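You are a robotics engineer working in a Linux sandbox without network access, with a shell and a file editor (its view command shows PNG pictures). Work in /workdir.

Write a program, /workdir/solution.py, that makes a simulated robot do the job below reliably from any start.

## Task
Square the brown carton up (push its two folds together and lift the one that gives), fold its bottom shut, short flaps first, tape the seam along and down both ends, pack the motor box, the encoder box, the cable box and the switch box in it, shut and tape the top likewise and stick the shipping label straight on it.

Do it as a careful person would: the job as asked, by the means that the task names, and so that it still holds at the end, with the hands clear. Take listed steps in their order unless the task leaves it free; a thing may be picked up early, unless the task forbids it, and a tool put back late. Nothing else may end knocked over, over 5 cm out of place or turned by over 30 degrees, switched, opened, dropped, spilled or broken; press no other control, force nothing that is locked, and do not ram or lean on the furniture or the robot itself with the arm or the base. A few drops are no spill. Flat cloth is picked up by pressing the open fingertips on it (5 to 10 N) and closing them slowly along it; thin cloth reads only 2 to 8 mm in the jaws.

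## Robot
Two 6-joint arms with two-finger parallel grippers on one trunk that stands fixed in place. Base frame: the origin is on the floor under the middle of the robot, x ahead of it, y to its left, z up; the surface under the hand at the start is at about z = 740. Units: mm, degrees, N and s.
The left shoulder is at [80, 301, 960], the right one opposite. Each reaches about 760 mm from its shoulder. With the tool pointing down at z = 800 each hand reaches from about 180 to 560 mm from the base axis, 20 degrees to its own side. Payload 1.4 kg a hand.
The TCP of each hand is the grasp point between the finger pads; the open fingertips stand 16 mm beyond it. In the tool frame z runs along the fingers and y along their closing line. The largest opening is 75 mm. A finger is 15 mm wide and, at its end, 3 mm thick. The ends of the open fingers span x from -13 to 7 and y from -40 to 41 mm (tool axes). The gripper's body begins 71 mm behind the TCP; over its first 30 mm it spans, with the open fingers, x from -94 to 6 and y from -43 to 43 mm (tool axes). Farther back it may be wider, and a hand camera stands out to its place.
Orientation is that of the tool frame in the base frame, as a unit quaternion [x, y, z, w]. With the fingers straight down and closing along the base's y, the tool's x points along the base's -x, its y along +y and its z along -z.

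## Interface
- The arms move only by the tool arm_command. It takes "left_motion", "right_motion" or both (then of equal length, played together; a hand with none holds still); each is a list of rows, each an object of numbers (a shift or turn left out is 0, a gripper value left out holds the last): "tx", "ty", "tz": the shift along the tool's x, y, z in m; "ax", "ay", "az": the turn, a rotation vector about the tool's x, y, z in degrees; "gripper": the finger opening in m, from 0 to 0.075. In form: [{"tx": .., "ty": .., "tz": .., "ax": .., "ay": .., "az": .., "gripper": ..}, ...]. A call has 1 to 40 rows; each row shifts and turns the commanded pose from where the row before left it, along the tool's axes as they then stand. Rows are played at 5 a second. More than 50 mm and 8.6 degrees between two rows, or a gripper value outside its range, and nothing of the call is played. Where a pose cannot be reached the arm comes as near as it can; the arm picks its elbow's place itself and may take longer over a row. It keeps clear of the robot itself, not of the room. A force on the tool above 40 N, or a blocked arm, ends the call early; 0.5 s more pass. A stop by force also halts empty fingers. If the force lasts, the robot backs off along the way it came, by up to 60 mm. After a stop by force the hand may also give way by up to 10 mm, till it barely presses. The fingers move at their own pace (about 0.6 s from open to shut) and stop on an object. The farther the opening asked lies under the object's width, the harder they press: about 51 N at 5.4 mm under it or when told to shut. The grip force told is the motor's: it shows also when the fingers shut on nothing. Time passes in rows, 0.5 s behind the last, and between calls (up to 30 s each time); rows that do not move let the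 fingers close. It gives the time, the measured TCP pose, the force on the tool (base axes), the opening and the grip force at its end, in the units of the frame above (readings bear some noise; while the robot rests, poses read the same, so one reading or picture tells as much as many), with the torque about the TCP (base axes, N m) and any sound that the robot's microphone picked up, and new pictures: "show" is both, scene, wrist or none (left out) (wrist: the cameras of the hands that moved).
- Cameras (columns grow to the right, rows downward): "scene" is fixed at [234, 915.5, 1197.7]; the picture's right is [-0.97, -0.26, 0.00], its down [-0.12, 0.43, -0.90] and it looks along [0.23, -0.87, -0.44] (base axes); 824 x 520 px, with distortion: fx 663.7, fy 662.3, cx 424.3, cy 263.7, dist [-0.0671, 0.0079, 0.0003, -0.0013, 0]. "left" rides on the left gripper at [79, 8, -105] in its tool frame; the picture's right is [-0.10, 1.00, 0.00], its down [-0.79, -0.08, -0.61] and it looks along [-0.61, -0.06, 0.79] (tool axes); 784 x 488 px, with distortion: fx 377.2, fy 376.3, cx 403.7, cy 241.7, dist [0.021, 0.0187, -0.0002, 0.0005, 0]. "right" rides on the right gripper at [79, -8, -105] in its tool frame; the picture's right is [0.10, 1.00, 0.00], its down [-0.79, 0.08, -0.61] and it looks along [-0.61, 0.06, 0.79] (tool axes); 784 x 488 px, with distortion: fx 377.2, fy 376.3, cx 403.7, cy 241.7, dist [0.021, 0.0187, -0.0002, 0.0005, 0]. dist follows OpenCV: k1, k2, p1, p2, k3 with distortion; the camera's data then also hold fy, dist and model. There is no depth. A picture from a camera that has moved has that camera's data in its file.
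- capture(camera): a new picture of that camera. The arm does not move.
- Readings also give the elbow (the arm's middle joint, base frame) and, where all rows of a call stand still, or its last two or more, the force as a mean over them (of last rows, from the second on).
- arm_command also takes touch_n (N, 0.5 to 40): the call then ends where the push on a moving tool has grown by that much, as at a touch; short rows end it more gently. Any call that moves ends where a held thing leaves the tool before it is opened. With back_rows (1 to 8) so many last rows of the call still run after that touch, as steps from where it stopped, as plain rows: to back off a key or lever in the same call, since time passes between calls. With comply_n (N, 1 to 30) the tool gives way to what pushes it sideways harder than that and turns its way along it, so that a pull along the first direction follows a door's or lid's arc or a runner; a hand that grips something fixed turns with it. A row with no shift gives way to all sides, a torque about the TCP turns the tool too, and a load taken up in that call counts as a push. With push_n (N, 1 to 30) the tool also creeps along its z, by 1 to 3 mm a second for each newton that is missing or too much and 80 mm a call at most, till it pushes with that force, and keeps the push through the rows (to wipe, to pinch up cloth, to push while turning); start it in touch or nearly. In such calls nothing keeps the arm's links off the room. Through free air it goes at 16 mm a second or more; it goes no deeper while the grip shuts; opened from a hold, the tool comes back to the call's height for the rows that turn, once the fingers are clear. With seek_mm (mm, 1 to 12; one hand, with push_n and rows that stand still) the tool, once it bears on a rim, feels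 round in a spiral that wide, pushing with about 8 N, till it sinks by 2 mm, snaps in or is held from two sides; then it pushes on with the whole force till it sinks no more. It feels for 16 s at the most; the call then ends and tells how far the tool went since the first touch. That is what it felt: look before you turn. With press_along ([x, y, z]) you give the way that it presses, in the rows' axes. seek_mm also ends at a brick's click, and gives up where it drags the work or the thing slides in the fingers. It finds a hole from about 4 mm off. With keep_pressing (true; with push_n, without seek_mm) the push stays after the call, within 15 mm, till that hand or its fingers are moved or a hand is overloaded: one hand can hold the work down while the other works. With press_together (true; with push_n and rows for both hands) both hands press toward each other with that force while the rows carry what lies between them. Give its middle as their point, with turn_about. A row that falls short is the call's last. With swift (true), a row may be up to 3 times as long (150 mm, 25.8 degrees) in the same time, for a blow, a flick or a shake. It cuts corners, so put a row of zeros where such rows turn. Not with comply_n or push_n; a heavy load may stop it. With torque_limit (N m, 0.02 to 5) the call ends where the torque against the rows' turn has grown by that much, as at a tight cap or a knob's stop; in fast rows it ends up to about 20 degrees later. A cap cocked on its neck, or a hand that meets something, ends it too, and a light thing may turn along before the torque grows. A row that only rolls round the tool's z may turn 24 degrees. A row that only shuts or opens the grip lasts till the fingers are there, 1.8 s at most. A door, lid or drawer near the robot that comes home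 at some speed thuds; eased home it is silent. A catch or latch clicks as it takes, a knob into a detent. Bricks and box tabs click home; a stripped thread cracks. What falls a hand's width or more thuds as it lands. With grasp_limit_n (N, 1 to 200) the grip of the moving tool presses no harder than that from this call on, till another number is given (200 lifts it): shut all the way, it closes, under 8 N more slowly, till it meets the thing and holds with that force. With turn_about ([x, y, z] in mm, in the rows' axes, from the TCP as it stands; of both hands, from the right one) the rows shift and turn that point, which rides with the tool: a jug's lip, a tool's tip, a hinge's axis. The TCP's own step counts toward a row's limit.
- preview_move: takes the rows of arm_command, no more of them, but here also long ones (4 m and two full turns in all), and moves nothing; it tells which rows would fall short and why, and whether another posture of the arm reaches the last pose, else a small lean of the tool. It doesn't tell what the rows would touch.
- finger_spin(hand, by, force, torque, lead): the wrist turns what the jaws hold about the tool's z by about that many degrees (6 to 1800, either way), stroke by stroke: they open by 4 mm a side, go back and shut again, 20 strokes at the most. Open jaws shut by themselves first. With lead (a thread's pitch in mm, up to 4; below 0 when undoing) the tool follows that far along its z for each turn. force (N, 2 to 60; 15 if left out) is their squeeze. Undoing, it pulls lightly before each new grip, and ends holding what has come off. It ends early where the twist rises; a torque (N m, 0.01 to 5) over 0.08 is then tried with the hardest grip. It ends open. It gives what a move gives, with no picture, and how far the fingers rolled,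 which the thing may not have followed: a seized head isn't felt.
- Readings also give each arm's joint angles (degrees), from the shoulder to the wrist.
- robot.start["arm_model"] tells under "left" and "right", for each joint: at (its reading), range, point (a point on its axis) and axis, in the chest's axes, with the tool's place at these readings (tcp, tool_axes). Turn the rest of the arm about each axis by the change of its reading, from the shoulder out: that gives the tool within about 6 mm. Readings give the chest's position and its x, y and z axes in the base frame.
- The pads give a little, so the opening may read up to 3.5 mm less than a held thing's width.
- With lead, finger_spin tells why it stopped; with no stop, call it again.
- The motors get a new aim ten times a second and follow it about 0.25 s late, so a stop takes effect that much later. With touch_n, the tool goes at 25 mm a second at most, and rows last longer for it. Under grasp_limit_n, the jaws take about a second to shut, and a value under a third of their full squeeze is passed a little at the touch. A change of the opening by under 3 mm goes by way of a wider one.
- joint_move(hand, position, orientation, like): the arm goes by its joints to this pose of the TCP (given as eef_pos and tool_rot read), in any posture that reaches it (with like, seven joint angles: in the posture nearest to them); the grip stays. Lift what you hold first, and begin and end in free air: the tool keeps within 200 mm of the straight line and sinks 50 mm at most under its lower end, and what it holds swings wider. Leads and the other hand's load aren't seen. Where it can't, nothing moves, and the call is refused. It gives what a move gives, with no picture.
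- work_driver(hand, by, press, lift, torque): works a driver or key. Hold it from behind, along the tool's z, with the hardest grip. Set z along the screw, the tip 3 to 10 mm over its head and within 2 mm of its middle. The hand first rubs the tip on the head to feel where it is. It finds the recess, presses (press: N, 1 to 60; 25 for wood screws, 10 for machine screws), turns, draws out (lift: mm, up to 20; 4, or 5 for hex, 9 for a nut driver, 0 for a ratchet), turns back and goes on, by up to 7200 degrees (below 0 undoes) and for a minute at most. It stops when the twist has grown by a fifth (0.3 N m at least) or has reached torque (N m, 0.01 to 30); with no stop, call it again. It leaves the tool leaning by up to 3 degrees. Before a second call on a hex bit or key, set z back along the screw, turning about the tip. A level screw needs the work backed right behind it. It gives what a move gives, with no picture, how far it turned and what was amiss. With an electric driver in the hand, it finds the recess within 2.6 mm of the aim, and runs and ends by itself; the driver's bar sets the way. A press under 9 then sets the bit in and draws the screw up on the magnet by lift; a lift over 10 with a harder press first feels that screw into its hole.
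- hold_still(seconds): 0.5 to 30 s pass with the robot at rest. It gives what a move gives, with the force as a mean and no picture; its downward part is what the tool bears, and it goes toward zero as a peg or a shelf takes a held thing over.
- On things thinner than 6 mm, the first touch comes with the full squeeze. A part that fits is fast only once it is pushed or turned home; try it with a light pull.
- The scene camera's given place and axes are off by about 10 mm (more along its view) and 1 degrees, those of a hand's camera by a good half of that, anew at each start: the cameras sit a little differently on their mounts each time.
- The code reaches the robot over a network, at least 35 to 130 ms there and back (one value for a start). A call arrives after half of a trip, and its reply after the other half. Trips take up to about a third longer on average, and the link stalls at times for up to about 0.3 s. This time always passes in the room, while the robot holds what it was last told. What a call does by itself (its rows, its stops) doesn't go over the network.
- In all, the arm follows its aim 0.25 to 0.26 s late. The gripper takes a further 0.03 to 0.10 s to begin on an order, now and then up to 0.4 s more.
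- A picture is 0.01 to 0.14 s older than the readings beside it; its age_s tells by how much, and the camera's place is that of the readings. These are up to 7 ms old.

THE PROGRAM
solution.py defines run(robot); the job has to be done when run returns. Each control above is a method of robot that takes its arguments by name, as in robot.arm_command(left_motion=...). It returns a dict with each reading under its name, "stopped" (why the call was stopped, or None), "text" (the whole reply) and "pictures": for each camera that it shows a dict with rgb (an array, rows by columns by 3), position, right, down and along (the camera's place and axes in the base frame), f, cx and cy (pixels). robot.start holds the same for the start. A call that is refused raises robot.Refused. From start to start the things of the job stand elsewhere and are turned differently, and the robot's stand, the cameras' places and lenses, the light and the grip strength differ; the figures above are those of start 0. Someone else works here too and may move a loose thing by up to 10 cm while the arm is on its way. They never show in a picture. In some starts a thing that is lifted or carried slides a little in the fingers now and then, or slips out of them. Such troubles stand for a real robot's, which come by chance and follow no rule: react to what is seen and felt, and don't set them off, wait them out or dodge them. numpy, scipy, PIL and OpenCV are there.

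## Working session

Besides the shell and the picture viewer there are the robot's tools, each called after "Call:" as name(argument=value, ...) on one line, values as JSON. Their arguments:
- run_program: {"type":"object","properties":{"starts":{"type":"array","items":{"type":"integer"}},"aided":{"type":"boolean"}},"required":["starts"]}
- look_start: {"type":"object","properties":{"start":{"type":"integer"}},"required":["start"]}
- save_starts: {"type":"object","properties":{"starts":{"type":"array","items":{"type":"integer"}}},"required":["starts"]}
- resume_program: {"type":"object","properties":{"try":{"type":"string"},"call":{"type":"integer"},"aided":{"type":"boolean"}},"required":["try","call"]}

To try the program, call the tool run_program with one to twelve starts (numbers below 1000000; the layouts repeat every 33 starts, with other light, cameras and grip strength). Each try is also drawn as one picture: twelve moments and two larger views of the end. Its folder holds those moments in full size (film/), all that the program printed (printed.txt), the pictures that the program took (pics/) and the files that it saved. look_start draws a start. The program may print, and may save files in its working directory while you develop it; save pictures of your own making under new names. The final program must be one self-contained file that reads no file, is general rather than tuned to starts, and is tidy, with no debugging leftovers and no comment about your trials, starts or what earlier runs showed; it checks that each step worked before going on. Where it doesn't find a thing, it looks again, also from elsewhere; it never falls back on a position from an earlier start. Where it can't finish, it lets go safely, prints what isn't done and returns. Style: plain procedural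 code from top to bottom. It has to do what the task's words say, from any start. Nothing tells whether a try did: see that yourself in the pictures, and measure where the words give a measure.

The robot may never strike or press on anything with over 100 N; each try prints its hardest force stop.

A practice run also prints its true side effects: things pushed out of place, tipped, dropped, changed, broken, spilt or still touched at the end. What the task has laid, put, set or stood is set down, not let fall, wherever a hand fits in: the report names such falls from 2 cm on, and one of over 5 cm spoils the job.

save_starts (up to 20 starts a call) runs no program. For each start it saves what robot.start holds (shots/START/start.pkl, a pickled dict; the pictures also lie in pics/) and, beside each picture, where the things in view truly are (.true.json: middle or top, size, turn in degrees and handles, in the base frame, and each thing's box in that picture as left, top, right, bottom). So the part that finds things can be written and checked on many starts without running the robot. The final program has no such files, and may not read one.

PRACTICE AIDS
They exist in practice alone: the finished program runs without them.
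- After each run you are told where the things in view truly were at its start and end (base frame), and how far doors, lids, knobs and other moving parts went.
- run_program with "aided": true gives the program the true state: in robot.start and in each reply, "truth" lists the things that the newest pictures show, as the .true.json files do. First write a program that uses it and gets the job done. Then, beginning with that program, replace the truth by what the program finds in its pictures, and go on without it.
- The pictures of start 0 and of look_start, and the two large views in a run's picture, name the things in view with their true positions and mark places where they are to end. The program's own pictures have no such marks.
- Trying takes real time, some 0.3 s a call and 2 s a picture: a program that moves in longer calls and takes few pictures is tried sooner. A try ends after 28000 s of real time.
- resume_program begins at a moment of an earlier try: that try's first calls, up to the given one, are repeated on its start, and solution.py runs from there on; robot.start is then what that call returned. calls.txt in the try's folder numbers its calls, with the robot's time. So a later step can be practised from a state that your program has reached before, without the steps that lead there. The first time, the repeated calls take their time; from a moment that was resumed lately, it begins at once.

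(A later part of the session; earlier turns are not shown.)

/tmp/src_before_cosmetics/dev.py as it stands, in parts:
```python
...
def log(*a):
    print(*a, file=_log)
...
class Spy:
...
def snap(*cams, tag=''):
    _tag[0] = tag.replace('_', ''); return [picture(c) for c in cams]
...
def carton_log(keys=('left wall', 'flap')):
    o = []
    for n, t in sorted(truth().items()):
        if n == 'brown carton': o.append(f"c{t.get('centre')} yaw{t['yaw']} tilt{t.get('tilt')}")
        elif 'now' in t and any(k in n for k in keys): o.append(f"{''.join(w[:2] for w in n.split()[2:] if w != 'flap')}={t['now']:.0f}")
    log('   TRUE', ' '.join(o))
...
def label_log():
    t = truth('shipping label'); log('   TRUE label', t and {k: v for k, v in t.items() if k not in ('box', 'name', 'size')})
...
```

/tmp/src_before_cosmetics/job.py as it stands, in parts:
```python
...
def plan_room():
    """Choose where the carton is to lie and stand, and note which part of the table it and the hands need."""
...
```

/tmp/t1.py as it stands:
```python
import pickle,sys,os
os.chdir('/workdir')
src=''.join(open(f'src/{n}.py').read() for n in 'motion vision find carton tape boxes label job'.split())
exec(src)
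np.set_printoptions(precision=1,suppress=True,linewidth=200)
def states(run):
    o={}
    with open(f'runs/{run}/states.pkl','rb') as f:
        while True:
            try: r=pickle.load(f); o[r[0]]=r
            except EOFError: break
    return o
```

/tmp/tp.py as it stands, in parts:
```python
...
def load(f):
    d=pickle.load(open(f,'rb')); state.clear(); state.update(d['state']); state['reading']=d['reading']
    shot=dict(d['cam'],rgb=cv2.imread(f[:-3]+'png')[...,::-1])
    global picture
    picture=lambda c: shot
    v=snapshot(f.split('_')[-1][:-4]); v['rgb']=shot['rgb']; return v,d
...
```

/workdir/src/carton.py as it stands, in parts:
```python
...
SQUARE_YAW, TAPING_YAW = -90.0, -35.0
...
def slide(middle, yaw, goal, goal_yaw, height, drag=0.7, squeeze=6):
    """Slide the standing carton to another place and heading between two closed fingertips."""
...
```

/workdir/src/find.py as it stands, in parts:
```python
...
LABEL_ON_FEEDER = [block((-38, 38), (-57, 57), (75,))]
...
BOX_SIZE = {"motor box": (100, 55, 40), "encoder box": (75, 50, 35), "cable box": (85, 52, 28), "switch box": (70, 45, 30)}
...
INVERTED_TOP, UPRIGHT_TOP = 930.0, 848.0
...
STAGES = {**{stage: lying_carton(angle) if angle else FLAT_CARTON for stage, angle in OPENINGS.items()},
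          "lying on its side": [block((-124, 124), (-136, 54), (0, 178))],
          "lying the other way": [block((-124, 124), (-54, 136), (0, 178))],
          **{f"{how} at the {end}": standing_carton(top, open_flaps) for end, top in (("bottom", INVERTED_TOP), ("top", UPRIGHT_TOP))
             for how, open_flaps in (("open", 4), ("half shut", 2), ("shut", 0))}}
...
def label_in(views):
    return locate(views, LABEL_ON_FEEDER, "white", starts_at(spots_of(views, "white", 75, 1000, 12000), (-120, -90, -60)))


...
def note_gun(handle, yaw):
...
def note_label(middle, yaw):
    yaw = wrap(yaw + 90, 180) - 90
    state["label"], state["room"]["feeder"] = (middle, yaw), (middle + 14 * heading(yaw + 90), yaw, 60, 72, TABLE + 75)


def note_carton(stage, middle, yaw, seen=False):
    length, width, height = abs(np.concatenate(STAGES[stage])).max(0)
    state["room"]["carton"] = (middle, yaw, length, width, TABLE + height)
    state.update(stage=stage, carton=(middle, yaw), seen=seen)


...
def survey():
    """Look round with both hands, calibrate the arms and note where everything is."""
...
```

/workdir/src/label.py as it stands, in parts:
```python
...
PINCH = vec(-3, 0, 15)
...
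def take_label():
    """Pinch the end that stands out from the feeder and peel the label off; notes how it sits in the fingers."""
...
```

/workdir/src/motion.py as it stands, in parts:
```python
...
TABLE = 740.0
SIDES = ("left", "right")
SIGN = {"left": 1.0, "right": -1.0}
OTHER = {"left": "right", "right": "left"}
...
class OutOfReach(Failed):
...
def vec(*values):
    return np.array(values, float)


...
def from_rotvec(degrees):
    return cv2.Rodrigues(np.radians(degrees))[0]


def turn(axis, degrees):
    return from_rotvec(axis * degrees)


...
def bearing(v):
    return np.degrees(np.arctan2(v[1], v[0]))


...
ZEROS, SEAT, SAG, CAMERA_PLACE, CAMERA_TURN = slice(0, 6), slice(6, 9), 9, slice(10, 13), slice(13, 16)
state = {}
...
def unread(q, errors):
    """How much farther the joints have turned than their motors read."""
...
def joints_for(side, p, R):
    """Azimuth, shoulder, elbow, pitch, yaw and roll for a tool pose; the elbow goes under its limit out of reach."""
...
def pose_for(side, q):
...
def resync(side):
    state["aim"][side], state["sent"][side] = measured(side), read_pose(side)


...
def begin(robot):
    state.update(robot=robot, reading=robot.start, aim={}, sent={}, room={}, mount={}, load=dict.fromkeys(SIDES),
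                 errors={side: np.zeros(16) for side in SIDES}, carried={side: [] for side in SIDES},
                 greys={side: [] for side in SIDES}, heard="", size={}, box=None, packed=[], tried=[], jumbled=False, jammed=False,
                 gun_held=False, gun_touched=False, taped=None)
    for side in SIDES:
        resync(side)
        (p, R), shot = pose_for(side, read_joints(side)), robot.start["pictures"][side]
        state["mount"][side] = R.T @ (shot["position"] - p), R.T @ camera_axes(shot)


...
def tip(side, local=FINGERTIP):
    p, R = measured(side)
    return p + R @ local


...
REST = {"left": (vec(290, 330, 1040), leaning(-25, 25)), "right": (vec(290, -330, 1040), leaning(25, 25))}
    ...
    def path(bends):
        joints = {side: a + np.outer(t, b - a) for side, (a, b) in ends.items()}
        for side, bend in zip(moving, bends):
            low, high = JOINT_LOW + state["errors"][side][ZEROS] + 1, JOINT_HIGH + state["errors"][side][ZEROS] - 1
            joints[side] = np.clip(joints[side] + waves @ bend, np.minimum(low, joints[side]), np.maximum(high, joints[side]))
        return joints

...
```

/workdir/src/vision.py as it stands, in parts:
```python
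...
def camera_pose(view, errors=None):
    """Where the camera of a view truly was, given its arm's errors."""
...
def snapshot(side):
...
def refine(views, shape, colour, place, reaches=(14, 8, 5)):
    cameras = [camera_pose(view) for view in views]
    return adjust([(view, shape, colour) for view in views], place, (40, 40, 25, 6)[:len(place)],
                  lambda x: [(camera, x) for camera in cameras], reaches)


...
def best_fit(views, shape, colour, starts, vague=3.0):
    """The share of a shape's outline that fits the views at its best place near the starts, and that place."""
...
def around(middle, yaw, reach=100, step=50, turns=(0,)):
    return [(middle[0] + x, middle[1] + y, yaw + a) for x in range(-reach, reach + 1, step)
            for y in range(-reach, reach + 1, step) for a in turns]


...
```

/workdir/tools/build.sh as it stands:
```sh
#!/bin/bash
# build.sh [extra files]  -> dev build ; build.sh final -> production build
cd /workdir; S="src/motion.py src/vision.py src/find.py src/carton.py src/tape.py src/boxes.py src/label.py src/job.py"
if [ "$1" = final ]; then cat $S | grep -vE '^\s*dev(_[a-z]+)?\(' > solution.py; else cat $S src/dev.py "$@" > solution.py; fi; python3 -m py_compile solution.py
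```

```bash
cd /workdir && cat tools/dry.py | cut -c1-220 | head -90; sed -n 165,298p src/vision.py | grep -v '^\s*$'; cat exp/q1.py | head -30
```

```text
"""dry run of the whole job with a fake robot and perfect perception: dry.py layout... """
import sys,pickle,numpy as np,os,json,glob,time
os.chdir('/tmp')
src=''.join(l for f in 'motion vision find carton tape boxes label job'.split() for l in open(f'/workdir/src/{f}.py') if not __import__('re').match(r'\s*dev(_[a-z]+)?\(',l))
G=globals(); exec(src,G); np.set_printoptions(precision=0,suppress=True)
class Fake:
    Refused=KeyError
    def __init__(s):
        s.start=pickle.load(open('/workdir/shots/4/start.pkl','rb')); s.r=dict(s.start); s.t=0
        s.P={d:(np.array(s.r[d+'_eef_pos']),Rotation.from_quat(s.r[d+'_tool_rot']).as_matrix()) for d in SIDES}
    def out(s):
        for d in SIDES:
            p,R=s.P[d]; q=joints_for(d,p,R); sg=SIGN[d]
            s.r.update({d+'_eef_pos':list(p),d+'_tool_rot':list(Rotation.from_matrix(R).as_quat()),d+'_joint angles':[-sg*q[0],q[1],0,q[2],q[3],90+sg*q[4],-sg*q[5]]})
        s.r.update(time=round(s.t,1),stopped=None,text='',heard='rip'); return dict(s.r)
    def arm_command(s,**k):
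        n=0
        for d in SIDES:
            for r in k.get(d+'_motion',[]):
                p,R=s.P[d]; t=np.array([r['tx'],r['ty'],r['tz']])*1000; a=np.array([r['ax'],r['ay'],r['az']])
                if np.linalg.norm(t)>50 or np.linalg.norm(a)>8.6: print('ROW TOO LONG',d,t,a,p)
                s.P[d]=(p+R@t,R@from_rotvec(a))
                if 'gripper' in r: s.r[d+'_gripper_width']=r['gripper']*1000
            n=max(n,len(k.get(d+'_motion',[])))
        s.t+=n*0.2+0.6; return s.out()
    def joint_move(s,**k): return s.out()
    def hold_still(s,seconds): s.t+=seconds; return s.out()
_require=require
def require(c,t):
    if any(k in t for k in('reach','path','room')): _require(c,t)
def survey():
    S=pickle.load(open(f'/workdir/surveys/{L}.pkl','rb'))
    state.update({k:S[k] for k in('size','room','table','table_edge','gun','gun_at_first','label','carton','stage')},packed=[],seen=False)
    if os.environ.get('NOISE'):
        rng=np.random.default_rng(int(os.environ['NOISE'])*100+L); J=lambda m,y:(m+vec(*rng.normal(0,4,2),0),y+rng.normal(0,1.2))
        for n in BOX_SIZE: note_box(n,*J(*state['room'][n][:2]))
        note_gun(*J(*state['gun'])); note_label(*J(*state['label'])); note_carton('flat',*J(*state['carton'])); state['table_edge']+=rng.normal(4,3)
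def snapshot(side): state['robot'].t+=0.1; PICS[0]+=1; return None
def find_carton(*stages,sides=SIDES): carton_views(sides); note_carton(stages[0],*state['carton'],seen=True)
def find(what,side,targets,distance,place_in):
    t=targets[0]; look_from(**{side:view_pose(side,t,distance,bearing(t-SHOULDER[side]),62)})
    m,y=state['gun'] if what=='tape gun' else state['label'] if what=='label' else state['room'][what][:2]; return vec(*m[:2],y)
def locate(views,shape,colour,starts,*a): return np.mean(starts,0)
def coverage(v,shape,*a): return 0 if shape is LABEL_ON_FEEDER else 1
def require_still_there(*a): pass
def grasp_gun(hover,near,at_handle): swing(right=hover,grips={'right':64}); move(right=[near,at_handle]); grip(right=21); state['gun_touched']=True
def flaps_stand(*a): return False
def find_rolled_carton(): find_carton(state['stage'])
def apart(*a): return 390
class Heard(str):
    def __contains__(s,x): return True
def holds_box(): return state['box'] is not None
_sb,_db,_sg,_play,_fp=set_box_down,drag_box,shift_gun,play,free_path
def set_box_down(n,m,*a): EV.append(f'{n[0]}>{m[:2]}'); _sb(n,m,*a)
def drag_box(n,g,*a): EV.append(f"{n[0]}~{g[:2]}r{a[0]}"); _db(n,g,*a)
def shift_gun(g,y): EV.append(f'G{g[:2]}{y:.0f}'); _sg(g,y)
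def caller():
    fr=sys._getframe(2)
    while fr.f_code.co_name in('play','move','swing','grip','rest','look_from'): fr=fr.f_back
    return fr.f_code.co_name
def play(paths,*a,**k):
    for side,path in paths.items():
        m=min(margin(side,*p) for p in path)
        if m<-1: LOW[caller()+side[0].upper()]=min(LOW.get(caller()+side[0].upper(),0),round(m))
    return _play(paths,*a,**k)
def free_path(ends,widths,moving):
    t=time.process_time(); j=_fp(ends,widths,moving); g=gaps_along(j,widths,moving); t=time.process_time()-t
    N=['arms']+[s[0]+':'+str(n) for s in moving for n in {**FIXTURES,**state['room']}]
    gm=np.where([n[2:]=='carton' for n in N],99,g.min(0))
    if gm.min()<3 or t>4: LOW['plan '+caller()]=f'{gm.min():.0f} {N[gm.argmin()]} {t:.0f}s'
    return j
JOB[0]=('s',survey)
for L in map(int,sys.argv[1:]):
    EV=[]; LOW={}; PICS=[0]; f=Fake(); begin(f); t=time.process_time(); res='ok'
    for name,step,*a in JOB:
        try: step(*a)
        except Failed as e: res=f'FAIL {name}: {e}'; pickle.dump({k:v for k,v in state.items() if k not in('robot','reading')},open(f'/tmp/fail{L}.pkl','wb')); break
    print(L,res,f't={f.t:.0f} pics {PICS[0]} cpu {time.process_time()-t:.0f}',state['square'][0],state['top'][0],*EV,LOW,flush=True)
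def silhouette(view, camera, shape, place, scale):
    mask = np.zeros((view["shape"][0] // scale, view["shape"][1] // scale), np.uint8)
    for part in shape:
        points = placed(part, place)
        if ((points - camera[0]) @ camera[1][:, 2]).max() > 40:
            pixels = np.clip((project(view, camera, points) + 0.5) / scale - 0.5, -1500, 1500)
            cv2.fillConvexPoly(mask, cv2.convexHull(np.round(8 * pixels).astype(np.int32)), 1, shift=3)
    return mask
def search(views, shape, colour, starts, steps=(16, 8, 4)):
    """Places near the starts, best first, where the shape covers most of its colour and has least of it around."""
    cameras, worths = [camera_pose(view) for view in views], [layer(view, colour)[1] for view in views]
    size = np.linalg.norm(np.concatenate(shape)[:, :2], axis=1).max()
    def votes(place):
        total = 0.0
        for view, camera, worth in zip(views, cameras, worths):
            mask = silhouette(view, camera, shape, place, COARSE)
            x, y, w, h = cv2.boundingRect(mask)
            near = np.s_[max(y - 3, 0):y + h + 3, max(x - 3, 0):x + w + 3]
            around = cv2.dilate(mask[near], np.ones((7, 7), np.uint8)) > mask[near]
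            total += worth[near][mask[near] > 0].sum() - 0.7 * np.maximum(worth[near][around], 0).sum()
        return total
    best = sorted(((votes(place), *place) for place in starts), reverse=True)[:10]
    for step in steps:
        for k, (score, *place) in enumerate(best):
            for _ in range(12):
                trials = [place + sign * step * way for sign in (1, -1) for way in (X, Y, 70 / size * Z)]
                trial = max((votes(trial), *trial) for trial in trials)
                if trial[0] <= score:
                    break
                score, *place = best[k] = trial
        best.sort(reverse=True)
        best = [one for k, one in enumerate(best) if all(np.abs(np.subtract(one, other)[1:]).max() > 2 * step for other in best[:k])][:5]
    return [vec(*place) for _, *place in best]
def find_edges(view, camera, shape, place, colour, reach):
    """Points on the shape's outline, with the nearest edge of its colour across it: points, pixels, normals, found."""
    points, tangents, middles = [], [], []
    for part in shape:
        corners = placed(part, place) - camera[0]
        q = corners @ tool(corners.mean(0), camera[1][:, 0])
        ring = part[cv2.convexHull((500 * q[:, :2] / np.maximum(q[:, 2:], 5)).astype(np.float32), returnPoints=False)[:, 0]]
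        for a, b in zip(ring, np.roll(ring, 1, axis=0)):
            count = max(1, int(400 * np.linalg.norm(b - a) / np.linalg.norm(corners.mean(0)) / 9))
            points += [a + (k + 0.5) / count * (b - a) for k in range(count)]
            tangents += [(b - a) / (np.linalg.norm(b - a) + 1e-9)] * count
            middles += [part.mean(0)] * count
    points, tangents, middles = np.array(points), np.array(tangents), np.array(middles)
    pixels, along, inward = (project(view, camera, placed(points + step, place)) for step in (0, tangents, (middles - points) / 100))
    normals = (along - pixels)[:, ::-1] * (1, -1)
    normals *= -np.sign((normals * (inward - pixels)).sum(1, keepdims=True)) / (np.linalg.norm(normals, axis=1, keepdims=True) + 1e-9)
    steps = np.arange(-reach - 2, reach + 2.1, 0.5)
    lines = (pixels[:, None] + steps[:, None] * normals[:, None]).astype(np.float32)
    def along_lines(image, scale=1, outside=0):
        return cv2.remap(image.astype(np.float32), (lines + 0.5) / scale - 0.5, None, cv2.INTER_LINEAR, borderValue=outside)
    seen = along_lines(view["free"], COARSE) > 0.99
    profile = along_lines(layer(view, colour)[0]) / 255
    falls = (profile[:, :-8] - profile[:, 8:]) * seen[:, :-8] * seen[:, 8:]
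    nearest = (falls * (1 - 0.4 * abs(steps[4:-4]) / reach)).argmax(1)
    weights = np.maximum(falls - 0.3, 0) * (abs(np.arange(falls.shape[1]) - nearest[:, None]) <= 5)
    shift = weights @ steps[4:-4] / (weights.sum(1) + 1e-9)
    middle = len(steps) // 2
    outline = (seen[:, middle - 6] & seen[:, middle + 6] & ((placed(points, place) - camera[0]) @ camera[1][:, 2] > 40)
               & (along_lines(silhouette(view, camera, shape, place, 1))[:, middle + 7] < 0.5))
    found = falls[np.arange(len(points)), nearest] > 0.6
    return points[outline], (pixels + shift[:, None] * normals)[outline], normals[outline], found[outline]
def adjust(sights, guess, spreads, unpack, reaches, more_misses=lambda x: ()):
    """Fit unknowns so that outlines fall on edges; returns them, their uncertainty and the share of outline that fits.
    sights are (view, shape, colour); unpack turns the unknowns into a camera pose and a place for each of them."""
    def misses(x, edges):
        return np.concatenate([((project(view, camera, placed(points[found], place)) - pixels[found]) * normals[found]).sum(1)
                               for (view, _, _), (camera, place), (points, pixels, normals, found) in zip(sights, unpack(x), edges)]
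                              + [more_misses(x)])
    x, spreads = np.array(guess, float), np.array(spreads, float)
    for reach in reaches:
        edges = [find_edges(view, camera, shape, place, colour, reach)
                 for (view, shape, colour), (camera, place) in zip(sights, unpack(x))]
        miss = misses(x, edges)
        on_outline = np.arange(len(miss)) < len(miss) - len(more_misses(x))
        slopes = np.column_stack([(misses(x + 0.01 * step, edges) - miss) / 0.01 for step in np.eye(len(x))])
        for tolerance in max(reach / 6, 1.0) * vec(4, 2, 1, 1):
            weights = np.where(on_outline, 1 / (1 + (miss / tolerance) ** 2) / 6, 1)
            information = slopes.T @ (weights[:, None] * slopes) + np.diag(spreads ** -2)
            x = x - np.linalg.solve(information, slopes.T @ (weights * miss) + (x - guess) / spreads ** 2)
            miss = misses(x, edges)
    fitting = (abs(miss[on_outline]) < 3.5).sum() / max(sum(len(found) for *_, found in edges), 12)
    return x, np.sqrt(np.diag(np.linalg.inv(information))), fitting
def refine(views, shape, colour, place, reaches=(14, 8, 5)):
    cameras = [camera_pose(view) for view in views]
    return adjust([(view, shape, colour) for view in views], place, (40, 40, 25, 6)[:len(place)],
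                  lambda x: [(camera, x) for camera in cameras], reaches)
def showing(views, shape, place, most=6):
    """The views that show most of a shape at this place, and from steepest above."""
    def worth(view):
        camera = camera_pose(view)
        steepness = unit(camera[0] - placed(np.concatenate(shape), place).mean(0))[2]
        return np.sqrt((silhouette(view, camera, shape, place, COARSE) * view["free"]).sum()) * max(steepness - 0.2, 0)
    ranked = sorted(((worth(view), k) for k, view in enumerate(views)), reverse=True)
    return [views[k] for value, k in ranked[:most] if value > 0.4 * ranked[0][0]]
def best_fit(views, shape, colour, starts, vague=3.0):
    """The share of a shape's outline that fits the views at its best place near the starts, and that place."""
    best = 0.0, None
    for place in search(views, shape, colour, starts)[:3]:
        best_views = showing(views, shape, place)
        if best_views and best[0] < 0.6:
            place, spread, fitting = refine(best_views, shape, colour, place)
            dev_fit(colour, place, spread, fitting, len(best_views))
            if fitting > best[0] and spread[:2].max() < vague:
                best = fitting, place
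    return best
def locate(views, shape, colour, starts, least=0.55, vague=3.0):
    fitting, place = best_fit(views, shape, colour, starts, vague)
    return place if fitting > least else None
SHOW = ('trouble', 'far80', 'tape_wall', 'label_free')
```

Call:
save_starts(starts=[115,121,122,125])

```text
shots/115: start.pkl, pics/000_scene.true.json, pics/000_right.true.json, pics/000_left.true.json
shots/121: start.pkl, pics/000_scene.true.json, pics/000_right.true.json, pics/000_left.true.json
shots/122: start.pkl, pics/000_scene.true.json, pics/000_right.true.json, pics/000_left.true.json
shots/125: start.pkl, pics/000_scene.true.json, pics/000_right.true.json, pics/000_left.true.json
```

```bash
cd /workdir && cat > tools/replay.py <<'EOF'
"""exec this; replay(run, start) surveys from a run's saved pictures; view('123_left') makes a view of a picture"""
import sys,pickle,numpy as np,os,json,glob,re
os.chdir('/workdir')
src=''.join(l for f in 'motion vision find carton tape boxes label job'.split() for l in open(f'/workdir/src/{f}.py') if not re.match(r'\s*dev(_[a-z]+)?\(',l))
exec(src,globals()); np.set_printoptions(precision=1,suppress=True,linewidth=200)
def shot_of(path):
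    d=json.load(open(path[:-4]+'.json')); d={k:(np.array(v) if isinstance(v,list) else v) for k,v in d.items()}
    d['rgb']=cv2.imread(path)[...,::-1].copy(); return d
class Fake:
    Refused=KeyError
    def __init__(s,run,start):
        s.start=pickle.load(open(f'/workdir/shots/{start}/start.pkl','rb')); s.r=dict(s.start); s.run=run
        s.P={d:(np.array(s.r[d+'_eef_pos']),Rotation.from_quat(s.r[d+'_tool_rot']).as_matrix()) for d in SIDES}
        s.pics=[p for p in sorted(glob.glob(f'/workdir/runs/{run}/pics/*.png')) if '/000_' not in p]; s.k=0
    def out(s):
        for d in SIDES:
            p,R=s.P[d]; q=joints_for(d,p+state['errors'][d][SEAT],R); sg=SIGN[d]
            s.r.update({d+'_eef_pos':list(p),d+'_tool_rot':list(Rotation.from_matrix(R).as_quat()),d+'_joint angles':[-sg*q[0],q[1],0,q[2],q[3],90+sg*q[4],-sg*q[5]]})
        s.r.update(stopped=None,text='',heard='rip'); return dict(s.r)
    def arm_command(s,**k):
        for d in SIDES:
            for r in k.get(d+'_motion',[]):
                p,R=s.P[d]; t=np.array([r['tx'],r['ty'],r['tz']])*1000; a=np.array([r['ax'],r['ay'],r['az']])
                s.P[d]=(p+R@t,R@from_rotvec(a))
                if 'gripper' in r: s.r[d+'_gripper_width']=r['gripper']*1000
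        return s.out()
    def joint_move(s,**k): return s.out()
    def hold_still(s,seconds): return s.out()
    def capture(s,camera):
        p=s.pics[s.k]; s.k+=1; assert camera in p[-10:],(camera,p); s.last=p
        return {'pictures':{camera:shot_of(p)}}
def replay(run,start):
    f=Fake(run,start); begin(f); survey(); return f
def view(name,width=75,other=None):
    f=state['robot']; f.k=f.pics.index(f'/workdir/runs/{f.run}/pics/{name}.png'); side=name[4:]
    o=OTHER[side]; f.P[o]=other or REST[o]; f.r[side+'_gripper_width']=width; state['reading']=f.out()
    return snapshot(side)
def tool_of(v):
    q=v['joints'][v['side']]; return pose_for(v['side'],q+unread(q,state['errors'][v['side']]))
def keep(run): pickle.dump({k:v for k,v in state.items() if k not in('robot',)},open(f'/tmp/rep_{run}.pkl','wb'))
def again(run,start):
    f=Fake(run,start)
    if os.path.exists(f'/tmp/rep_{run}.pkl'): state.update(pickle.load(open(f'/tmp/rep_{run}.pkl','rb')),robot=f)
    else: replay(run,start); keep(run)
    return state['robot']
EOF
sleep 5; ls shots | tr '\n' ' '
```

```text
0 1 10 11 115 12 121 122 125 13 14 15 16 17 18 19 2 20 21 22 23 24 25 26 27 28 29 3 30 31 32 4 5 6 7 8 9 
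```

```bash
cd /workdir && cat > /tmp/a.py <<'EOF'
import sys
exec(open('/workdir/tools/replay.py').read())
s=int(sys.argv[1]); f=again(f'114_start{s}',s)
print(s,'survey label',state['label'],'gun',state['gun'],'carton',state['carton'], 'errR',state['errors']['right'])
for n in sys.argv[2:]:
    v=view(n); pl=label_in([v]); print(n,pl, 'cam',camera_pose(v)[0],'tool',tool_of(v)[0])
    if pl is not None:
        x,sp,fit=refine([v],LABEL_ON_FEEDER,'white',np.r_[pl,0]); print('   with z',x,sp,fit)
EOF
(python3 /tmp/a.py 125 489_right & python3 /tmp/a.py 122 506_right 524_right & python3 /tmp/a.py 121 & python3 /tmp/a.py 115 & wait); grep -h "LABEL\|label in hand\|take_label" runs/112_start{88,93,84}/log.txt | cut -c1-250
```

```text
122 survey label (array([ 659. , -384.8,  740. ]), np.float64(-105.51411985529761)) gun (array([ 340.9, -463. ,  740. ]), np.float64(15.504812073618877)) carton (array([ 404. , -142.9,  740. ]), np.float64(-129.01245405831654)) errR [ 0.4 -0.7  0.8 -3.3  0.3 -1.6 -7.9 -2.8  3.5 -0.3 -1.5 -2.1  8.   0.2 -0.3  0.1]
506_right [ 654.2 -387.1 -106.1] cam [ 460.6 -359.6  971.3] tool [ 571.1 -353.7  913.6]
   with z [ 653.7 -387.2 -106.1    0.5] [1.3 0.4 0.5 1.2] 0.7727272727272727
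524_right [ 674.7 -391.3 -102. ] cam [ 455.2 -362.2  971.4] tool [ 565.4 -356.8  913.2]
   with z [ 675.3 -391.3 -102.    -0.5] [1.4 0.4 0.6 1.1] 1.0
115 survey label (array([ 659.8, -304.5,  740. ]), np.float64(-94.45759834858195)) gun (array([ 355.2, -342.6,  740. ]), np.float64(10.466308025573316)) carton (array([433.9,  33.1, 740. ]), np.float64(-84.0920045481913)) errR [ 0.1  0.4  1.  -1.4  0.3 -0.8  4.4 -3.3  6.1 -0.5  6.9  2.6  2.2 -0.5 -0.6  0.1]
125 survey label (array([ 676. , -350.4,  740. ]), np.float64(-102.54058802521912)) gun (array([ 357.5, -400.6,  740. ]), np.float64(7.846950820090775)) carton (array([375. , -25.9, 740. ]), np.float64(-84.16508925798513)) errR [ 0.1 -0.3  0.   0.6 -0.5 -2.   2.3  0.3 -3.1 -0.7 14.5 -3.7 -7.1 -0.6 -1.1 -0.7]
489_right [ 671.  -352.3 -103.1] cam [ 433.6 -334.2  943. ] tool [ 573.8 -333.9  902. ]
   with z [ 672.3 -352.4 -102.9   -1. ] [1.6 0.4 0.6 1. ] 1.0
121 survey label (array([ 734.9, -399.6,  740. ]), np.float64(-62.13912243263701)) gun (array([ 405.1, -437.5,  740. ]), np.float64(11.522982631195282)) carton (array([506.5, -52.8, 740. ]), np.float64(-65.09549651312989)) errR [-0.4 -0.3  0.3 -1.5  0.9 -0.5 -3.2 -1.8  2.1 -0.6  4.7 -5.8 -4.6 -0.7 -0.6  0.2]
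#538 t=951.5 take_label L[ 289.2  330.7 1038.1] e[-0.8  0.7 -1.9] F[ 0.6 -0.4  0.5] w75.0 
#542 t=959.0 take_label R[ 639.6 -448.3  883.7] e[ 1.1 -0.2  1.9] F[-5.3  3.7  0.3] w34.5 
#543 t=960.4 take_label R[ 650.8 -441.1  824.7] e[-0.9 -0.1  0.8] F[-6.6  3.5  0.5] w34.5 
#544 t=962.0 take_label R[ 681.2 -425.9  824.9] e[-1.3 -1.5  3.1] F[-3.4  1.8  0.4] w34.5 
#545 t=963.3 take_label R[ 685.7 -424.2  836.3] e[ 3.2  0.2 14.5] F[ 2.  -0.5  1.9] w0.0 
   NOTE label in hand (0, 54) -1.17 0.85
#546 t=966.7 take_label R[ 639.1 -446.4  915.3] e[ 0.6  1.7 -6.5] F[ 2.  -0.6 -0.5] w0.0 
   LABEL [386.1  28.1 -91.6] carton (array([426.4,  24.4, 740. ]), np.float64(-91.58096547181634))
#482 t=903.4 take_label L[ 291.   330.3 1039.2] e[ 1.   0.3 -0.8] F[-0.6  0.2 -1.5] w74.8 
#486 t=913.0 take_label R[ 543.6 -340.9  879.3] e[ 0.5 -0.8 -2.6] F[3.  0.5 0.2] w34.6 
#487 t=914.4 take_label R[ 554.4 -346.9  824.8] e[-1.2  1.6  1. ] F[-3.7 -0.2  1.8] w34.6 
#488 t=916.1 take_label R[ 585.1 -367.7  824.9] e[0.4 0.3 3.1] F[-1.5  0.2  1.1] w34.6 
#489 t=917.5 take_label R[ 594.2 -366.3  839.9] e[ 9.5  1.6 18.1] F[0.3 0.2 1.7] w0.0 
   NOTE label in hand (-12, 54) 5.15 -11.18
#490 t=921.0 take_label R[ 542.6 -342.1  917.7] e[-0.5 -2.  -4.2] F[ 0.  -0.7 -0.6] w0.0 
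   LABEL [359.9  26.2 -96.5] carton (array([404.1,  24.7, 740. ]), np.float64(-91.66268324084521))
#463 t=827.5 take_label L[ 289.7  329.8 1039.3] e[-0.3 -0.2 -0.7] F[-2.   0.  -2.3] w75.2 
#467 t=836.9 take_label R[ 566.2 -275.5  876.2] e[ 0.1 -0.8 -2.9] F[ 0.6 -1.5 -2.5] w34.4 
#468 t=838.3 take_label R[ 577.7 -283.1  821.4] e[-1.4 -0.7  0.3] F[-1.6  0.3  0.6] w34.4 
#469 t=840.0 take_label R[ 609.1 -300.   821.5] e[-0.1  0.   2.4] F[-1.5  0.2  1.1] w34.4 
#470 t=841.2 take_label R[ 611.4 -300.5  827.2] e[ 2.1 -0.4  8. ] F[-2.1 -0.2  0.7] w0.0 
   NOTE label in hand (0, 66) 0.62 -0.3
#471 t=844.6 take_label R[ 567.1 -275.6  917.6] e[ 1.  -0.9 -1.5] F[ 1.6 -0.1 -1.3] w0.0 
   LABEL [357.9  20.4 -93. ] carton (array([406. ,  23.3, 740. ]), np.float64(-92.38138562612386))
```

```bash
cd /workdir && cut -c1-200 src/dev.py | sed -n 1,134p; cat > /tmp/a.py <<'EOF'
exec(open('/workdir/tools/replay.py').read())
for s,ns in ((125,['496_right']),(122,['512_right','530_right'])):
    f=again(f'114_start{s}',s)
    for n in ns:
        v=view(n,0); p,R=tool_of(v); print(s,n,p,'tilt',np.degrees(np.arccos(-R[2,2])),'az',bearing(R[:,2]), v['joints']['right'])
f=again('114_start121',121)
state['greys']
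vs=[view('196_left'),view('197_right')]
print(best_fit(vs,STAGES['half shut at the bottom'],'card',around((420,20),-90,turns=(-20,0,20)),5))
plan_room(); print(state['square'],state['bottom'],state['top'])
T=state['table'].reshape(74,140)
for y in (-200,-100,0,100): print(y, 160+10*np.argmax(T[:,(y+700)//10]))
EOF
python3 /tmp/a.py
```

```text
# ---------------------------------------------------------------- DEV ONLY
import json, pickle, time, sys, glob, traceback
np.set_printoptions(precision=1, suppress=True, linewidth=200)
_log = open('log.txt', 'a', buffering=1)
_n = [0]
SHOW = ('trouble', 'near90', 'far80', 'tape_over', 'tape_wall', 'label_free'); QUIET = True; STOP_AFTER = 99; FIRST = [0]; STEP = [0]; SKIP = ()
def log(*a):
    print(*a, file=_log)
def _keep(): return {a: b for a, b in state.items() if a not in ('robot', 'reading')}
class Spy:
    def __init__(s, r):
        s.r = r; s.start = r.start; s.Refused = r.Refused; s.n = 0; s.last = 0; s.truth = r.start.get('truth'); s.t0 = time.time()
    def __getattr__(s, name):
        def f(**k):
            r = getattr(s.r, name)(**k); s.n += 1
            if 'truth' in r: s.truth = r['truth']
            if name != 'capture':
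                s.last = s.n
                why = r.get('stopped') or 'out of reach' in r['text']
                with open('states.pkl', 'ab') as fh:
                    pickle.dump((s.n, r['time'], r['left_eef_pos'], r['right_eef_pos'], _keep(), [x for x in SIDES if why and x + '_motion' in k], STEP[0], False), fh)
                fr = sys._getframe(1)
                while fr.f_code.co_name in ('order', 'play', 'move', 'swing', 'grip', 'wait', 'rest'): fr = fr.f_back
                t = f"#{s.n} t={r['time']} {fr.f_code.co_name}"
                for side in SIDES:
                    if side + '_motion' in k or name != 'arm_command':
                        state['reading'] = r; p = measured(side)[0]; e = p - state['aim'][side][0]
                        t += f" {side[0].upper()}{p} e{e} F{np.array(r[side+'_wrist_force'])} w{r[side+'_gripper_width']}"
                extra = [l for l in r['text'].split('\n') if not l.startswith(('left_', 'right_', 'time', 'chest', 'left joints', 'right joints'))]
                log(t, ' ; '.join(extra))
            return r
        return f
_tag = ['']
_picture = picture
def picture(c):
    pic = _picture(c); _n[0] += 1
    name = f's{_n[0]:03d}_{_tag[0]}_{c}'
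    cv2.imwrite(name + '.png', pic['rgb'][..., ::-1])
    d = {k: v for k, v in pic.items() if k != 'rgb'}
    pickle.dump({'cam': d, 'truth': state['robot'].truth, 'state': _keep(), 'reading': {k: v for k, v in state['reading'].items() if k not in ('pictures', 'text', 'truth')}}, open(name + '.pkl', 'wb')
    log('snap', name, 'call', state['robot'].n)
    return pic
_snapshot = snapshot
def snapshot(side):
    fr = sys._getframe(1)
    while fr.f_code.co_name in ('<listcomp>', 'look_from', 'find', 'carton_views'): fr = fr.f_back
    _tag[0] = fr.f_code.co_name.replace('_', '').replace('requirestillthere', 'still'); return _snapshot(side)
def snap(*cams, tag=''):
    _tag[0] = tag.replace('_', ''); return [picture(c) for c in cams]
def truth(name=None):
    T = {t['name']: t for t in state['robot'].truth or []}
    return T if name is None else T.get(name)
def carton_log(keys=('left wall', 'flap')):
    o = []
    for n, t in sorted(truth().items()):
        if n == 'brown carton': o.append(f"c{t.get('centre')} yaw{t['yaw']} tilt{t.get('tilt')}")
        elif 'now' in t and any(k in n for k in keys): o.append(f"{''.join(w[:2] for w in n.split()[2:] if w != 'flap')}={t['now']:.0f}")
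    log('   TRUE', ' '.join(o))
def dev(tag, cams=('scene',)):
    if SHOW is None or tag in SHOW:
        snap(*cams, tag=tag); carton_log()
        if 'label' in tag: label_log()
def label_log():
    t = truth('shipping label'); log('   TRUE label', t and {k: v for k, v in t.items() if k not in ('box', 'name', 'size')})
def dev_label(place):
    log('   LABEL', place, 'carton', state['carton']); label_log()
def dev_note(*a): log('   NOTE', *[np.round(x, 2) if isinstance(x, (float, np.ndarray)) else x for x in a])
def dev_fit(what, place, spread, fitting, n):
    log('   FIT', what, np.round(place, 1), 'sd', np.round(spread[:3], 2), f'share {fitting:.2f} views {n}')
def dev_roll(point, m, yaw, top):
    u, v = axes_of(yaw); r = tip('right', ROLLER) - m
    log('      ROLL', np.array(point), f's {-r@u:.0f} z {r[2]+TABLE-top:.0f} v {r@v:.0f}')
def dev_edge(ys, score):
    k = np.argmax(score); far = abs(np.arange(len(score)) - k) > 7; state['edge_score'] = (ys[k + 1], score[k], ys[1 + np.argmax(score * far)], (score * far).max()); log('   EDGE', state['edge_score']
def dev_gun():
    g = truth('red tape gun'); log('   GUN', state['gun'][0][:2], round(state['gun'][1], 1), 'true', g and (g['handles'][0], g['yaw'], g['tilt']))
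def dev_carton(views):
    m, yaw = state['carton']; t = truth('brown carton'); st = state['stage']; e = ''
    if t:
        ty = wrap(t['yaw'] - yaw, 180) + yaw; u, v = axes_of(ty); c = vec(*t['centre'][:2], TABLE)
        w = truth('brown carton left wall') or truth('brown carton right wall') or {'now': 90}; a = np.radians(w['now'])
        c = c + 85 * np.cos(a) * u + (87 * np.sin(a) * v if 'bottom' in st else -87 * np.sin(a) * v if 'top' in st else 0)
        e = f'err u {(m-c)@u:.1f} v {(m-c)@v:.1f} yaw {yaw-ty:.1f}'
    log('   CARTON', st, m[:2], round(yaw, 1), e); carton_log()
_note_box = note_box
def note_box(name, middle, yaw):
    _note_box(name, middle, yaw); t = truth(name)
    log('   BOX', name, middle[:2], round(yaw), 'true', t and (t['centre'], t['yaw'], t['tilt']))
_play = play
def play(paths, grips=None, grip_at=0.0, **options):
    for side, path in paths.items():
        m = [margin(side, *pose) for pose in path]
        if min(m) < 0.5:
            k = int(np.argmin(m)); log('   LOW MARGIN', side, round(min(m), 1), path[k][0], joints_for(side, *path[k]))
    return _play(paths, grips, grip_at, **options)
_fp = free_path
def free_path(ends, widths, moving):
    t = time.process_time(); j = _fp(ends, widths, moving); g = gaps_along(j, widths, moving); t = time.process_time() - t
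    N = ['arms'] + [s[0] + ':' + str(n) for s in moving for n in {**FIXTURES, **state['room']}]; w = lambda r: f'{r.min():.0f} {N[r.argmin()]}'
    if t > 1.5 or g.min() < 8: log(f'   PLAN {sys._getframe(2).f_code.co_name} {t:.1f}s gap {w(g.min(0))} ends {w(g[0])}, {w(g[-1])}')
    return j
_begin = begin
def begin(robot):
    r = robot.start
    if r['time'] < 0.5: return _begin(Spy(robot))
    state.update(robot=Spy(robot), reading=r)
    for f in sorted(glob.glob('/workdir/runs/*/states.pkl'), reverse=True):
        C = []
        with open(f, 'rb') as fh:
            while True:
                try: n, t, lp, rp, keep, lost, step, boundary = pickle.load(fh)
                except Exception: break
                e = np.abs(np.r_[lp, rp] - np.r_[r['left_eef_pos'], r['right_eef_pos']]).max()
                if abs(t - r["time"]) < 25 and e < 4.0: C.append((abs(t - r['time']) + 5 * e - boundary, t, keep, lost, n, step))
        if C:
            _, t, keep, lost, n, step = min(C, key=lambda c: c[0])
            state.update(dict(heard='', tried=[], jumbled=False, jammed=False, gun_touched=True, taped=None, planned_for=keep.get('carton')), **keep); state['robot'].n = state['robot'].last = n; FIRST
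            for side in lost: resync(side)
            log('resumed', f, n, 'step', step); return
    raise RuntimeError('NO STATE FOUND')
_k = [-1]
_let_go = let_go
def let_go():
    log('   TROUBLE', repr(sys.exc_info()[1]), [f'{f.name}:{f.lineno}' for f in traceback.extract_tb(sys.exc_info()[2])][1:7]); dev('trouble'); _let_go()
_persist = persist
def persist(step, *a):
    _k[0] += 1; k = STEP[0] = _k[0]
    if k < FIRST[0] or k > STOP_AFTER or k in SKIP: return True
    r = state['reading']; s = state['robot']
    log(f'STEP {k} {JOB[k][0]} | call {s.last} t={r["time"]} rt={time.time()-s.t0:.0f} cpu={time.process_time():.0f}')
    with open('states.pkl', 'ab') as fh: pickle.dump((s.last, r['time'], r['left_eef_pos'], r['right_eef_pos'], _keep(), [], k, True), fh)
    return _persist(step, *a)
125 496_right [ 576.6 -314.1  920.2] tilt 53.9482343365166 az -25.09422138460232 [  0.3  19.4 118.4  -9.7 -19.9 107.4]
122 512_right [ 558.8 -344.2  918.9] tilt 53.75788820332759 az -28.1788756871858 [ -3.   19.4 119.7  -7.9 -20.7 107.2]
122 530_right [ 577.6 -355.5  920.6] tilt 54.03065987844683 az -23.69023684825635 [ -6.2  22.5 115.3  -8.5 -14.8 102.4]
(np.float64(0.7798165137614679), array([411. ,  11.7, -89.9]))
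[420.  20. 740.] [405. -10. 740.] [430. -10. 740.]
-200 330
-100 330
0 310
100 290
```

```bash
cd /workdir && cp /tmp/rep_*.pkl exp/ && cat > /tmp/a.py <<'EOF'
exec(open('/tmp/t1.py').read())
for L in range(33):
    S=pickle.load(open(f'/workdir/surveys/{L}.pkl','rb')); state.update(S); state.setdefault('errors',{s:np.zeros(16) for s in SIDES})
    T=S['table'].reshape(74,140); e=[160+10*np.argmax(T[:,(y+700)//10]) for y in range(-350,451,10)]
    plan_room()
    print(L,'edge',np.percentile(e,(25,50,75,90)),'carton',S['carton'][0][:2].round(),'sq',state['square'][0],'bot',state['bottom'][0],'top',state['top'][0],'near wall over edge',state['square'][0]-87-np.percentile(e,60), 'board',S['room']['board',0][0][0].round()-96)
EOF
python3 /tmp/a.py
cat > exp/q2.py <<'EOF'

SHOW = None
def load(robot, name):
    state.update(pickle.load(open(f'/workdir/exp/rep_114_start{name}.pkl', 'rb')))
    state.update(robot=Spy(robot), reading=robot.start, gun_touched=True)
    for side in SIDES: resync(side)
    plan_room()
    for name in BOX_SIZE: del state['room'][name]

def run(robot):
    if robot.start['time'] < 400:
        load(robot, 121)
        note_carton('half shut at the bottom', vec(411, 11.7, TABLE), -89.9); note_gun(vec(496, -418, TABLE) - turn(Z, 53) @ vec(88, 15, 0), 53)
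        exec(open('/workdir/exp/do121.py').read(), globals())
    else:
        load(robot, 125)
        note_carton('shut at the top', vec(404, 23, TABLE), -93); note_gun(*state['gun_at_first'])
        exec(open('/workdir/exp/do125.py').read(), globals())
EOF
cat > exp/do121.py <<'EOF'
snap('scene', tag='first'); carton_log()
_move = move
def move(**k):
    if k.get('speed') == 90:
        for i in range(0, 8, 2):
            _move(speed=90, spin=25, left=k['left'][i:i + 2], right=k['right'][i:i + 2]); snap('scene', tag='part'); carton_log()
    else:
        _move(**k); snap('scene', tag='step'); carton_log()
slide(*state['carton'], state['bottom'], TAPING_YAW, INVERTED_TOP - 38)
EOF
cat > exp/do125.py <<'EOF'
def find_label(near): note_label(vec(671, -352.3, TABLE), -103.1)
def rest(*a): pass
_move, _grip, _swing = move, grip, swing
def see(tag): snap('right', tag=tag); label_log(); log('   TIP', tip('right', PINCH))
def move(**k): _move(**k); see('move')
def grip(*a, **k): _grip(*a, **k); see('grip')
def swing(**k): _swing(**k); see('swing')
take_label()
EOF
tools/build.sh exp/q2.py
```

```text
0 edge [230. 230. 240. 240.] carton [439.  66.] sq 400.0 bot 405.0 top 430.0 near wall over edge 83.0 board 662.0
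1 edge [160. 160. 160. 180.] carton [ 285. -126.] sq 360.0 bot 375.0 top 400.0 near wall over edge 113.0 board 511.0
2 edge [270. 280. 280. 280.] carton [423.  38.] sq 400.0 bot 405.0 top 430.0 near wall over edge 33.0 board 755.0
3 edge [160. 160. 170. 220.] carton [279. -13.] sq 400.0 bot 405.0 top 420.0 near wall over edge 153.0 board 590.0
4 edge [230. 240. 240. 280.] carton [428.  19.] sq 400.0 bot 405.0 top 430.0 near wall over edge 73.0 board 703.0
5 edge [230. 230. 230. 240.] carton [ 404. -126.] sq 400.0 bot 405.0 top 430.0 near wall over edge 83.0 board 662.0
6 edge [280. 280. 290. 290.] carton [494. -34.] sq 420.0 bot 405.0 top 430.0 near wall over edge 53.0 board 699.0
7 edge [170. 180. 190. 200.] carton [327.  39.] sq 400.0 bot 405.0 top 430.0 near wall over edge 133.0 board 665.0
8 edge [230. 230. 240. 240.] carton [429. -30.] sq 400.0 bot 405.0 top 430.0 near wall over edge 73.0 board 705.0
9 edge [210. 230. 230. 240.] carton [362.   6.] sq 400.0 bot 405.0 top 430.0 near wall over edge 83.0 board 658.0
10 edge [210. 220. 240. 240.] carton [371.  58.] sq 400.0 bot 405.0 top 430.0 near wall over edge 83.0 board 662.0
11 edge [230. 230. 240. 240.] carton [429.  69.] sq 400.0 bot 405.0 top 430.0 near wall over edge 83.0 board 705.0
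12 edge [180. 190. 190. 210.] carton [389. -23.] sq 400.0 bot 405.0 top 430.0 near wall over edge 123.0 board 645.0
13 edge [280. 280. 280. 280.] carton [479. -81.] sq 420.0 bot 405.0 top 430.0 near wall over edge 53.0 board 757.0
14 edge [230. 230. 240. 240.] carton [443. -63.] sq 400.0 bot 405.0 top 430.0 near wall over edge 73.0 board 706.0
15 edge [180. 180. 190. 190.] carton [407.  -5.] sq 400.0 bot 405.0 top 430.0 near wall over edge 133.0 board 639.0
16 edge [270. 280. 280. 280.] carton [433.  34.] sq 400.0 bot 405.0 top 430.0 near wall over edge 33.0 board 732.0
17 edge [160. 160. 160. 200.] carton [286. -41.] sq 400.0 bot 405.0 top 420.0 near wall over edge 153.0 board 588.0
18 edge [230. 230. 230. 240.] carton [405. -79.] sq 400.0 bot 405.0 top 430.0 near wall over edge 83.0 board 719.0
19 edge [160. 160. 160. 200.] carton [355. -80.] sq 390.0 bot 405.0 top 405.0 near wall over edge 143.0 board 574.0
20 edge [320. 330. 330. 330.] carton [501. -77.] sq 420.0 bot 405.0 top 430.0 near wall over edge 3.0 board 754.0
21 edge [230. 230. 230. 240.] carton [468.  32.] sq 420.0 bot 405.0 top 430.0 near wall over edge 103.0 board 691.0
22 edge [330. 330. 330. 330.] carton [508. -53.] sq 420.0 bot 405.0 top 430.0 near wall over edge 3.0 board 796.0
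23 edge [190. 190. 210. 220.] carton [ 406. -142.] sq 400.0 bot 405.0 top 430.0 near wall over edge 113.0 board 650.0
24 edge [160. 160. 180. 200.] carton [370.  89.] sq 400.0 bot 405.0 top 430.0 near wall over edge 143.0 board 607.0
25 edge [160. 160. 160. 170.] carton [317.  30.] sq 400.0 bot 405.0 top 430.0 near wall over edge 153.0 board 616.0
26 edge [220. 240. 280. 280.] carton [373. -26.] sq 400.0 bot 405.0 top 430.0 near wall over edge 33.0 board 744.0
27 edge [190. 210. 230. 240.] carton [348. -58.] sq 400.0 bot 405.0 top 430.0 near wall over edge 83.0 board 710.0
28 edge [180. 180. 190. 220.] carton [379. -82.] sq 400.0 bot 405.0 top 430.0 near wall over edge 123.0 board 655.0
29 edge [180. 210. 220. 220.] carton [ 365. -115.] sq 400.0 bot 400.0 top 400.0 near wall over edge 103.0 board 575.0
30 edge [230. 230. 240. 240.] carton [465. -79.] sq 420.0 bot 405.0 top 430.0 near wall over edge 93.0 board 703.0
31 edge [180. 190. 190. 220.] carton [339. -41.] sq 400.0 bot 405.0 top 430.0 near wall over edge 123.0 board 660.0
32 edge [230. 230. 230. 240.] carton [429.  18.] sq 400.0 bot 405.0 top 430.0 near wall over edge 83.0 board 705.0
```

Call:
resume_program(try="114_start121", call=170, aided=true)

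```text
start 121: the program ran to its end; ended at 272 s after 15 calls; force stops 0; side effects: none; picture: runs/116_start121/film.png
truly, at the start (base frame, mm): brown carton middle [471.0, 25.0, 742.0], turned -65.0 degrees; motor box middle [447.0, 255.0, 760.0], turned 84.0 degrees; brown carton inside top [430.0, 7.0, 828.0], turned -65.0 degrees; encoder box middle [636.0, 341.0, 757.0], turned -117.0 degrees; cable box middle [677.0, 220.0, 754.0], turned 157.0 degrees; switch box middle [574.0, 216.0, 755.0], turned -78.0 degrees; shipping label middle [738.0, -399.0, 815.0], turned -62.0 degrees; brown carton front bottom flap middle [386.0, -14.0, 742.0], turned to 0.0 degrees (shut 90.0, open 0.0); brown carton left bottom flap middle [375.0, 20.0, 749.0], turned to 0.0 degrees (shut 90.0, open 0.0); blue shorts middle [126.0, 593.0, 766.0], its own corners (two of the hem, then the upper outer ends) [[176.0, 578.0, 741.0], [94.0, 547.0, 741.0], [83.0, 605.0, 761.0], [91.0, 624.0, 741.0]], the middle of its top edge [44.0, 573.0, 759.0], 28% lying open; brown carton back bottom flap middle [456.0, -168.0, 752.0], turned to 0.0 degrees (shut 90.0, open 0.0); brown carton right bottom flap middle [474.0, -199.0, 745.0], turned to -0.0 degrees (shut 90.0, open 0.0); brown carton left wall middle [456.0, 57.0, 749.0], turned to 2.0 degrees (shut 90.0, open 0.0); tennis ball middle [484.0, 468.0, 777.0], turned -88.0 degrees; brown carton back wall middle [542.0, -129.0, 752.0], turned to 178.0 degrees (shut 90.0, open 0.0); white dish middle [484.0, 468.0, 751.0], turned -88.0 degrees
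truly, at the end (base frame, mm): brown carton middle [271.0, -98.0, 869.0], turned -65.0 degrees; motor box middle [402.0, 349.0, 760.0], turned 0.0 degrees; encoder box middle [636.0, 341.0, 757.0], turned -117.0 degrees; cable box middle [677.0, 220.0, 754.0], turned 157.0 degrees; switch box middle [529.0, 322.0, 755.0], turned 150.0 degrees; shipping label middle [738.0, -399.0, 815.0], turned -62.0 degrees; brown carton left wall middle [297.0, 51.0, 871.0], turned to 90.9 degrees (shut 90.0, open 0.0); brown carton left bottom flap middle [313.0, 12.0, 917.0], turned to 91.8 degrees (shut 90.0, open 0.0); brown carton left top flap middle [303.0, 51.0, 781.0], turned to -0.1 degrees (shut 90.0, open 0.0); brown carton back wall middle [427.0, -21.0, 879.0], turned to 89.1 degrees (shut 90.0, open 0.0); brown carton right wall middle [401.0, -169.0, 877.0], turned to 90.9 degrees (shut 90.0, open 0.0); brown carton right bottom flap middle [379.0, -131.0, 921.0], turned to 91.9 degrees (shut 90.0, open 0.0); brown carton back bottom flap middle [421.0, -21.0, 973.0], turned to 0.0 degrees (shut 90.0, open 0.0); brown carton back top flap middle [434.0, -20.0, 786.0], turned to -1.5 degrees (shut 90.0, open 0.0); brown carton right top flap middle [407.0, -168.0, 787.0], turned to 1.1 degrees (shut 90.0, open 0.0); brown carton front bottom flap middle [266.0, -98.0, 962.0], turned to 0.5 degrees (shut 90.0, open 0.0)
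truly, parts that move: brown carton front bottom flap turns from 90 (shut) to 0 (open) degrees: 0 at the start, 0 to 0.6 on the way, 0.5 at the end; brown carton left bottom flap turns from 90 (shut) to 0 (open) degrees: 0 at the start, 0 to 154.5 on the way, 91.8 at the end; brown carton back bottom flap turns from 90 (shut) to 0 (open) degrees: 0 at the start, 0 to 0 on the way, 0 at the end; brown carton right bottom flap turns from 90 (shut) to 0 (open) degrees: -0 at the start, -0 to 154.7 on the way, 91.9 at the end; brown carton left wall turns from 90 (shut) to 0 (open) degrees: 2 at the start, 2 to 135 on the way, 90.9 at the end; brown carton back wall turns from 90 (shut) to 0 (open) degrees: 178 at the start, 45 to 178 on the way, 89.1 at the end; brown carton left top flap turns from 90 (shut) to 0 (open) degrees: 0 at the start, -0.1 to 0 on the way, -0.1 at the end; brown carton front top flap turns from 90 (shut) to 0 (open) degrees: 0 at the start, -4.9 to 0.5 on the way, -1.5 at the end
```

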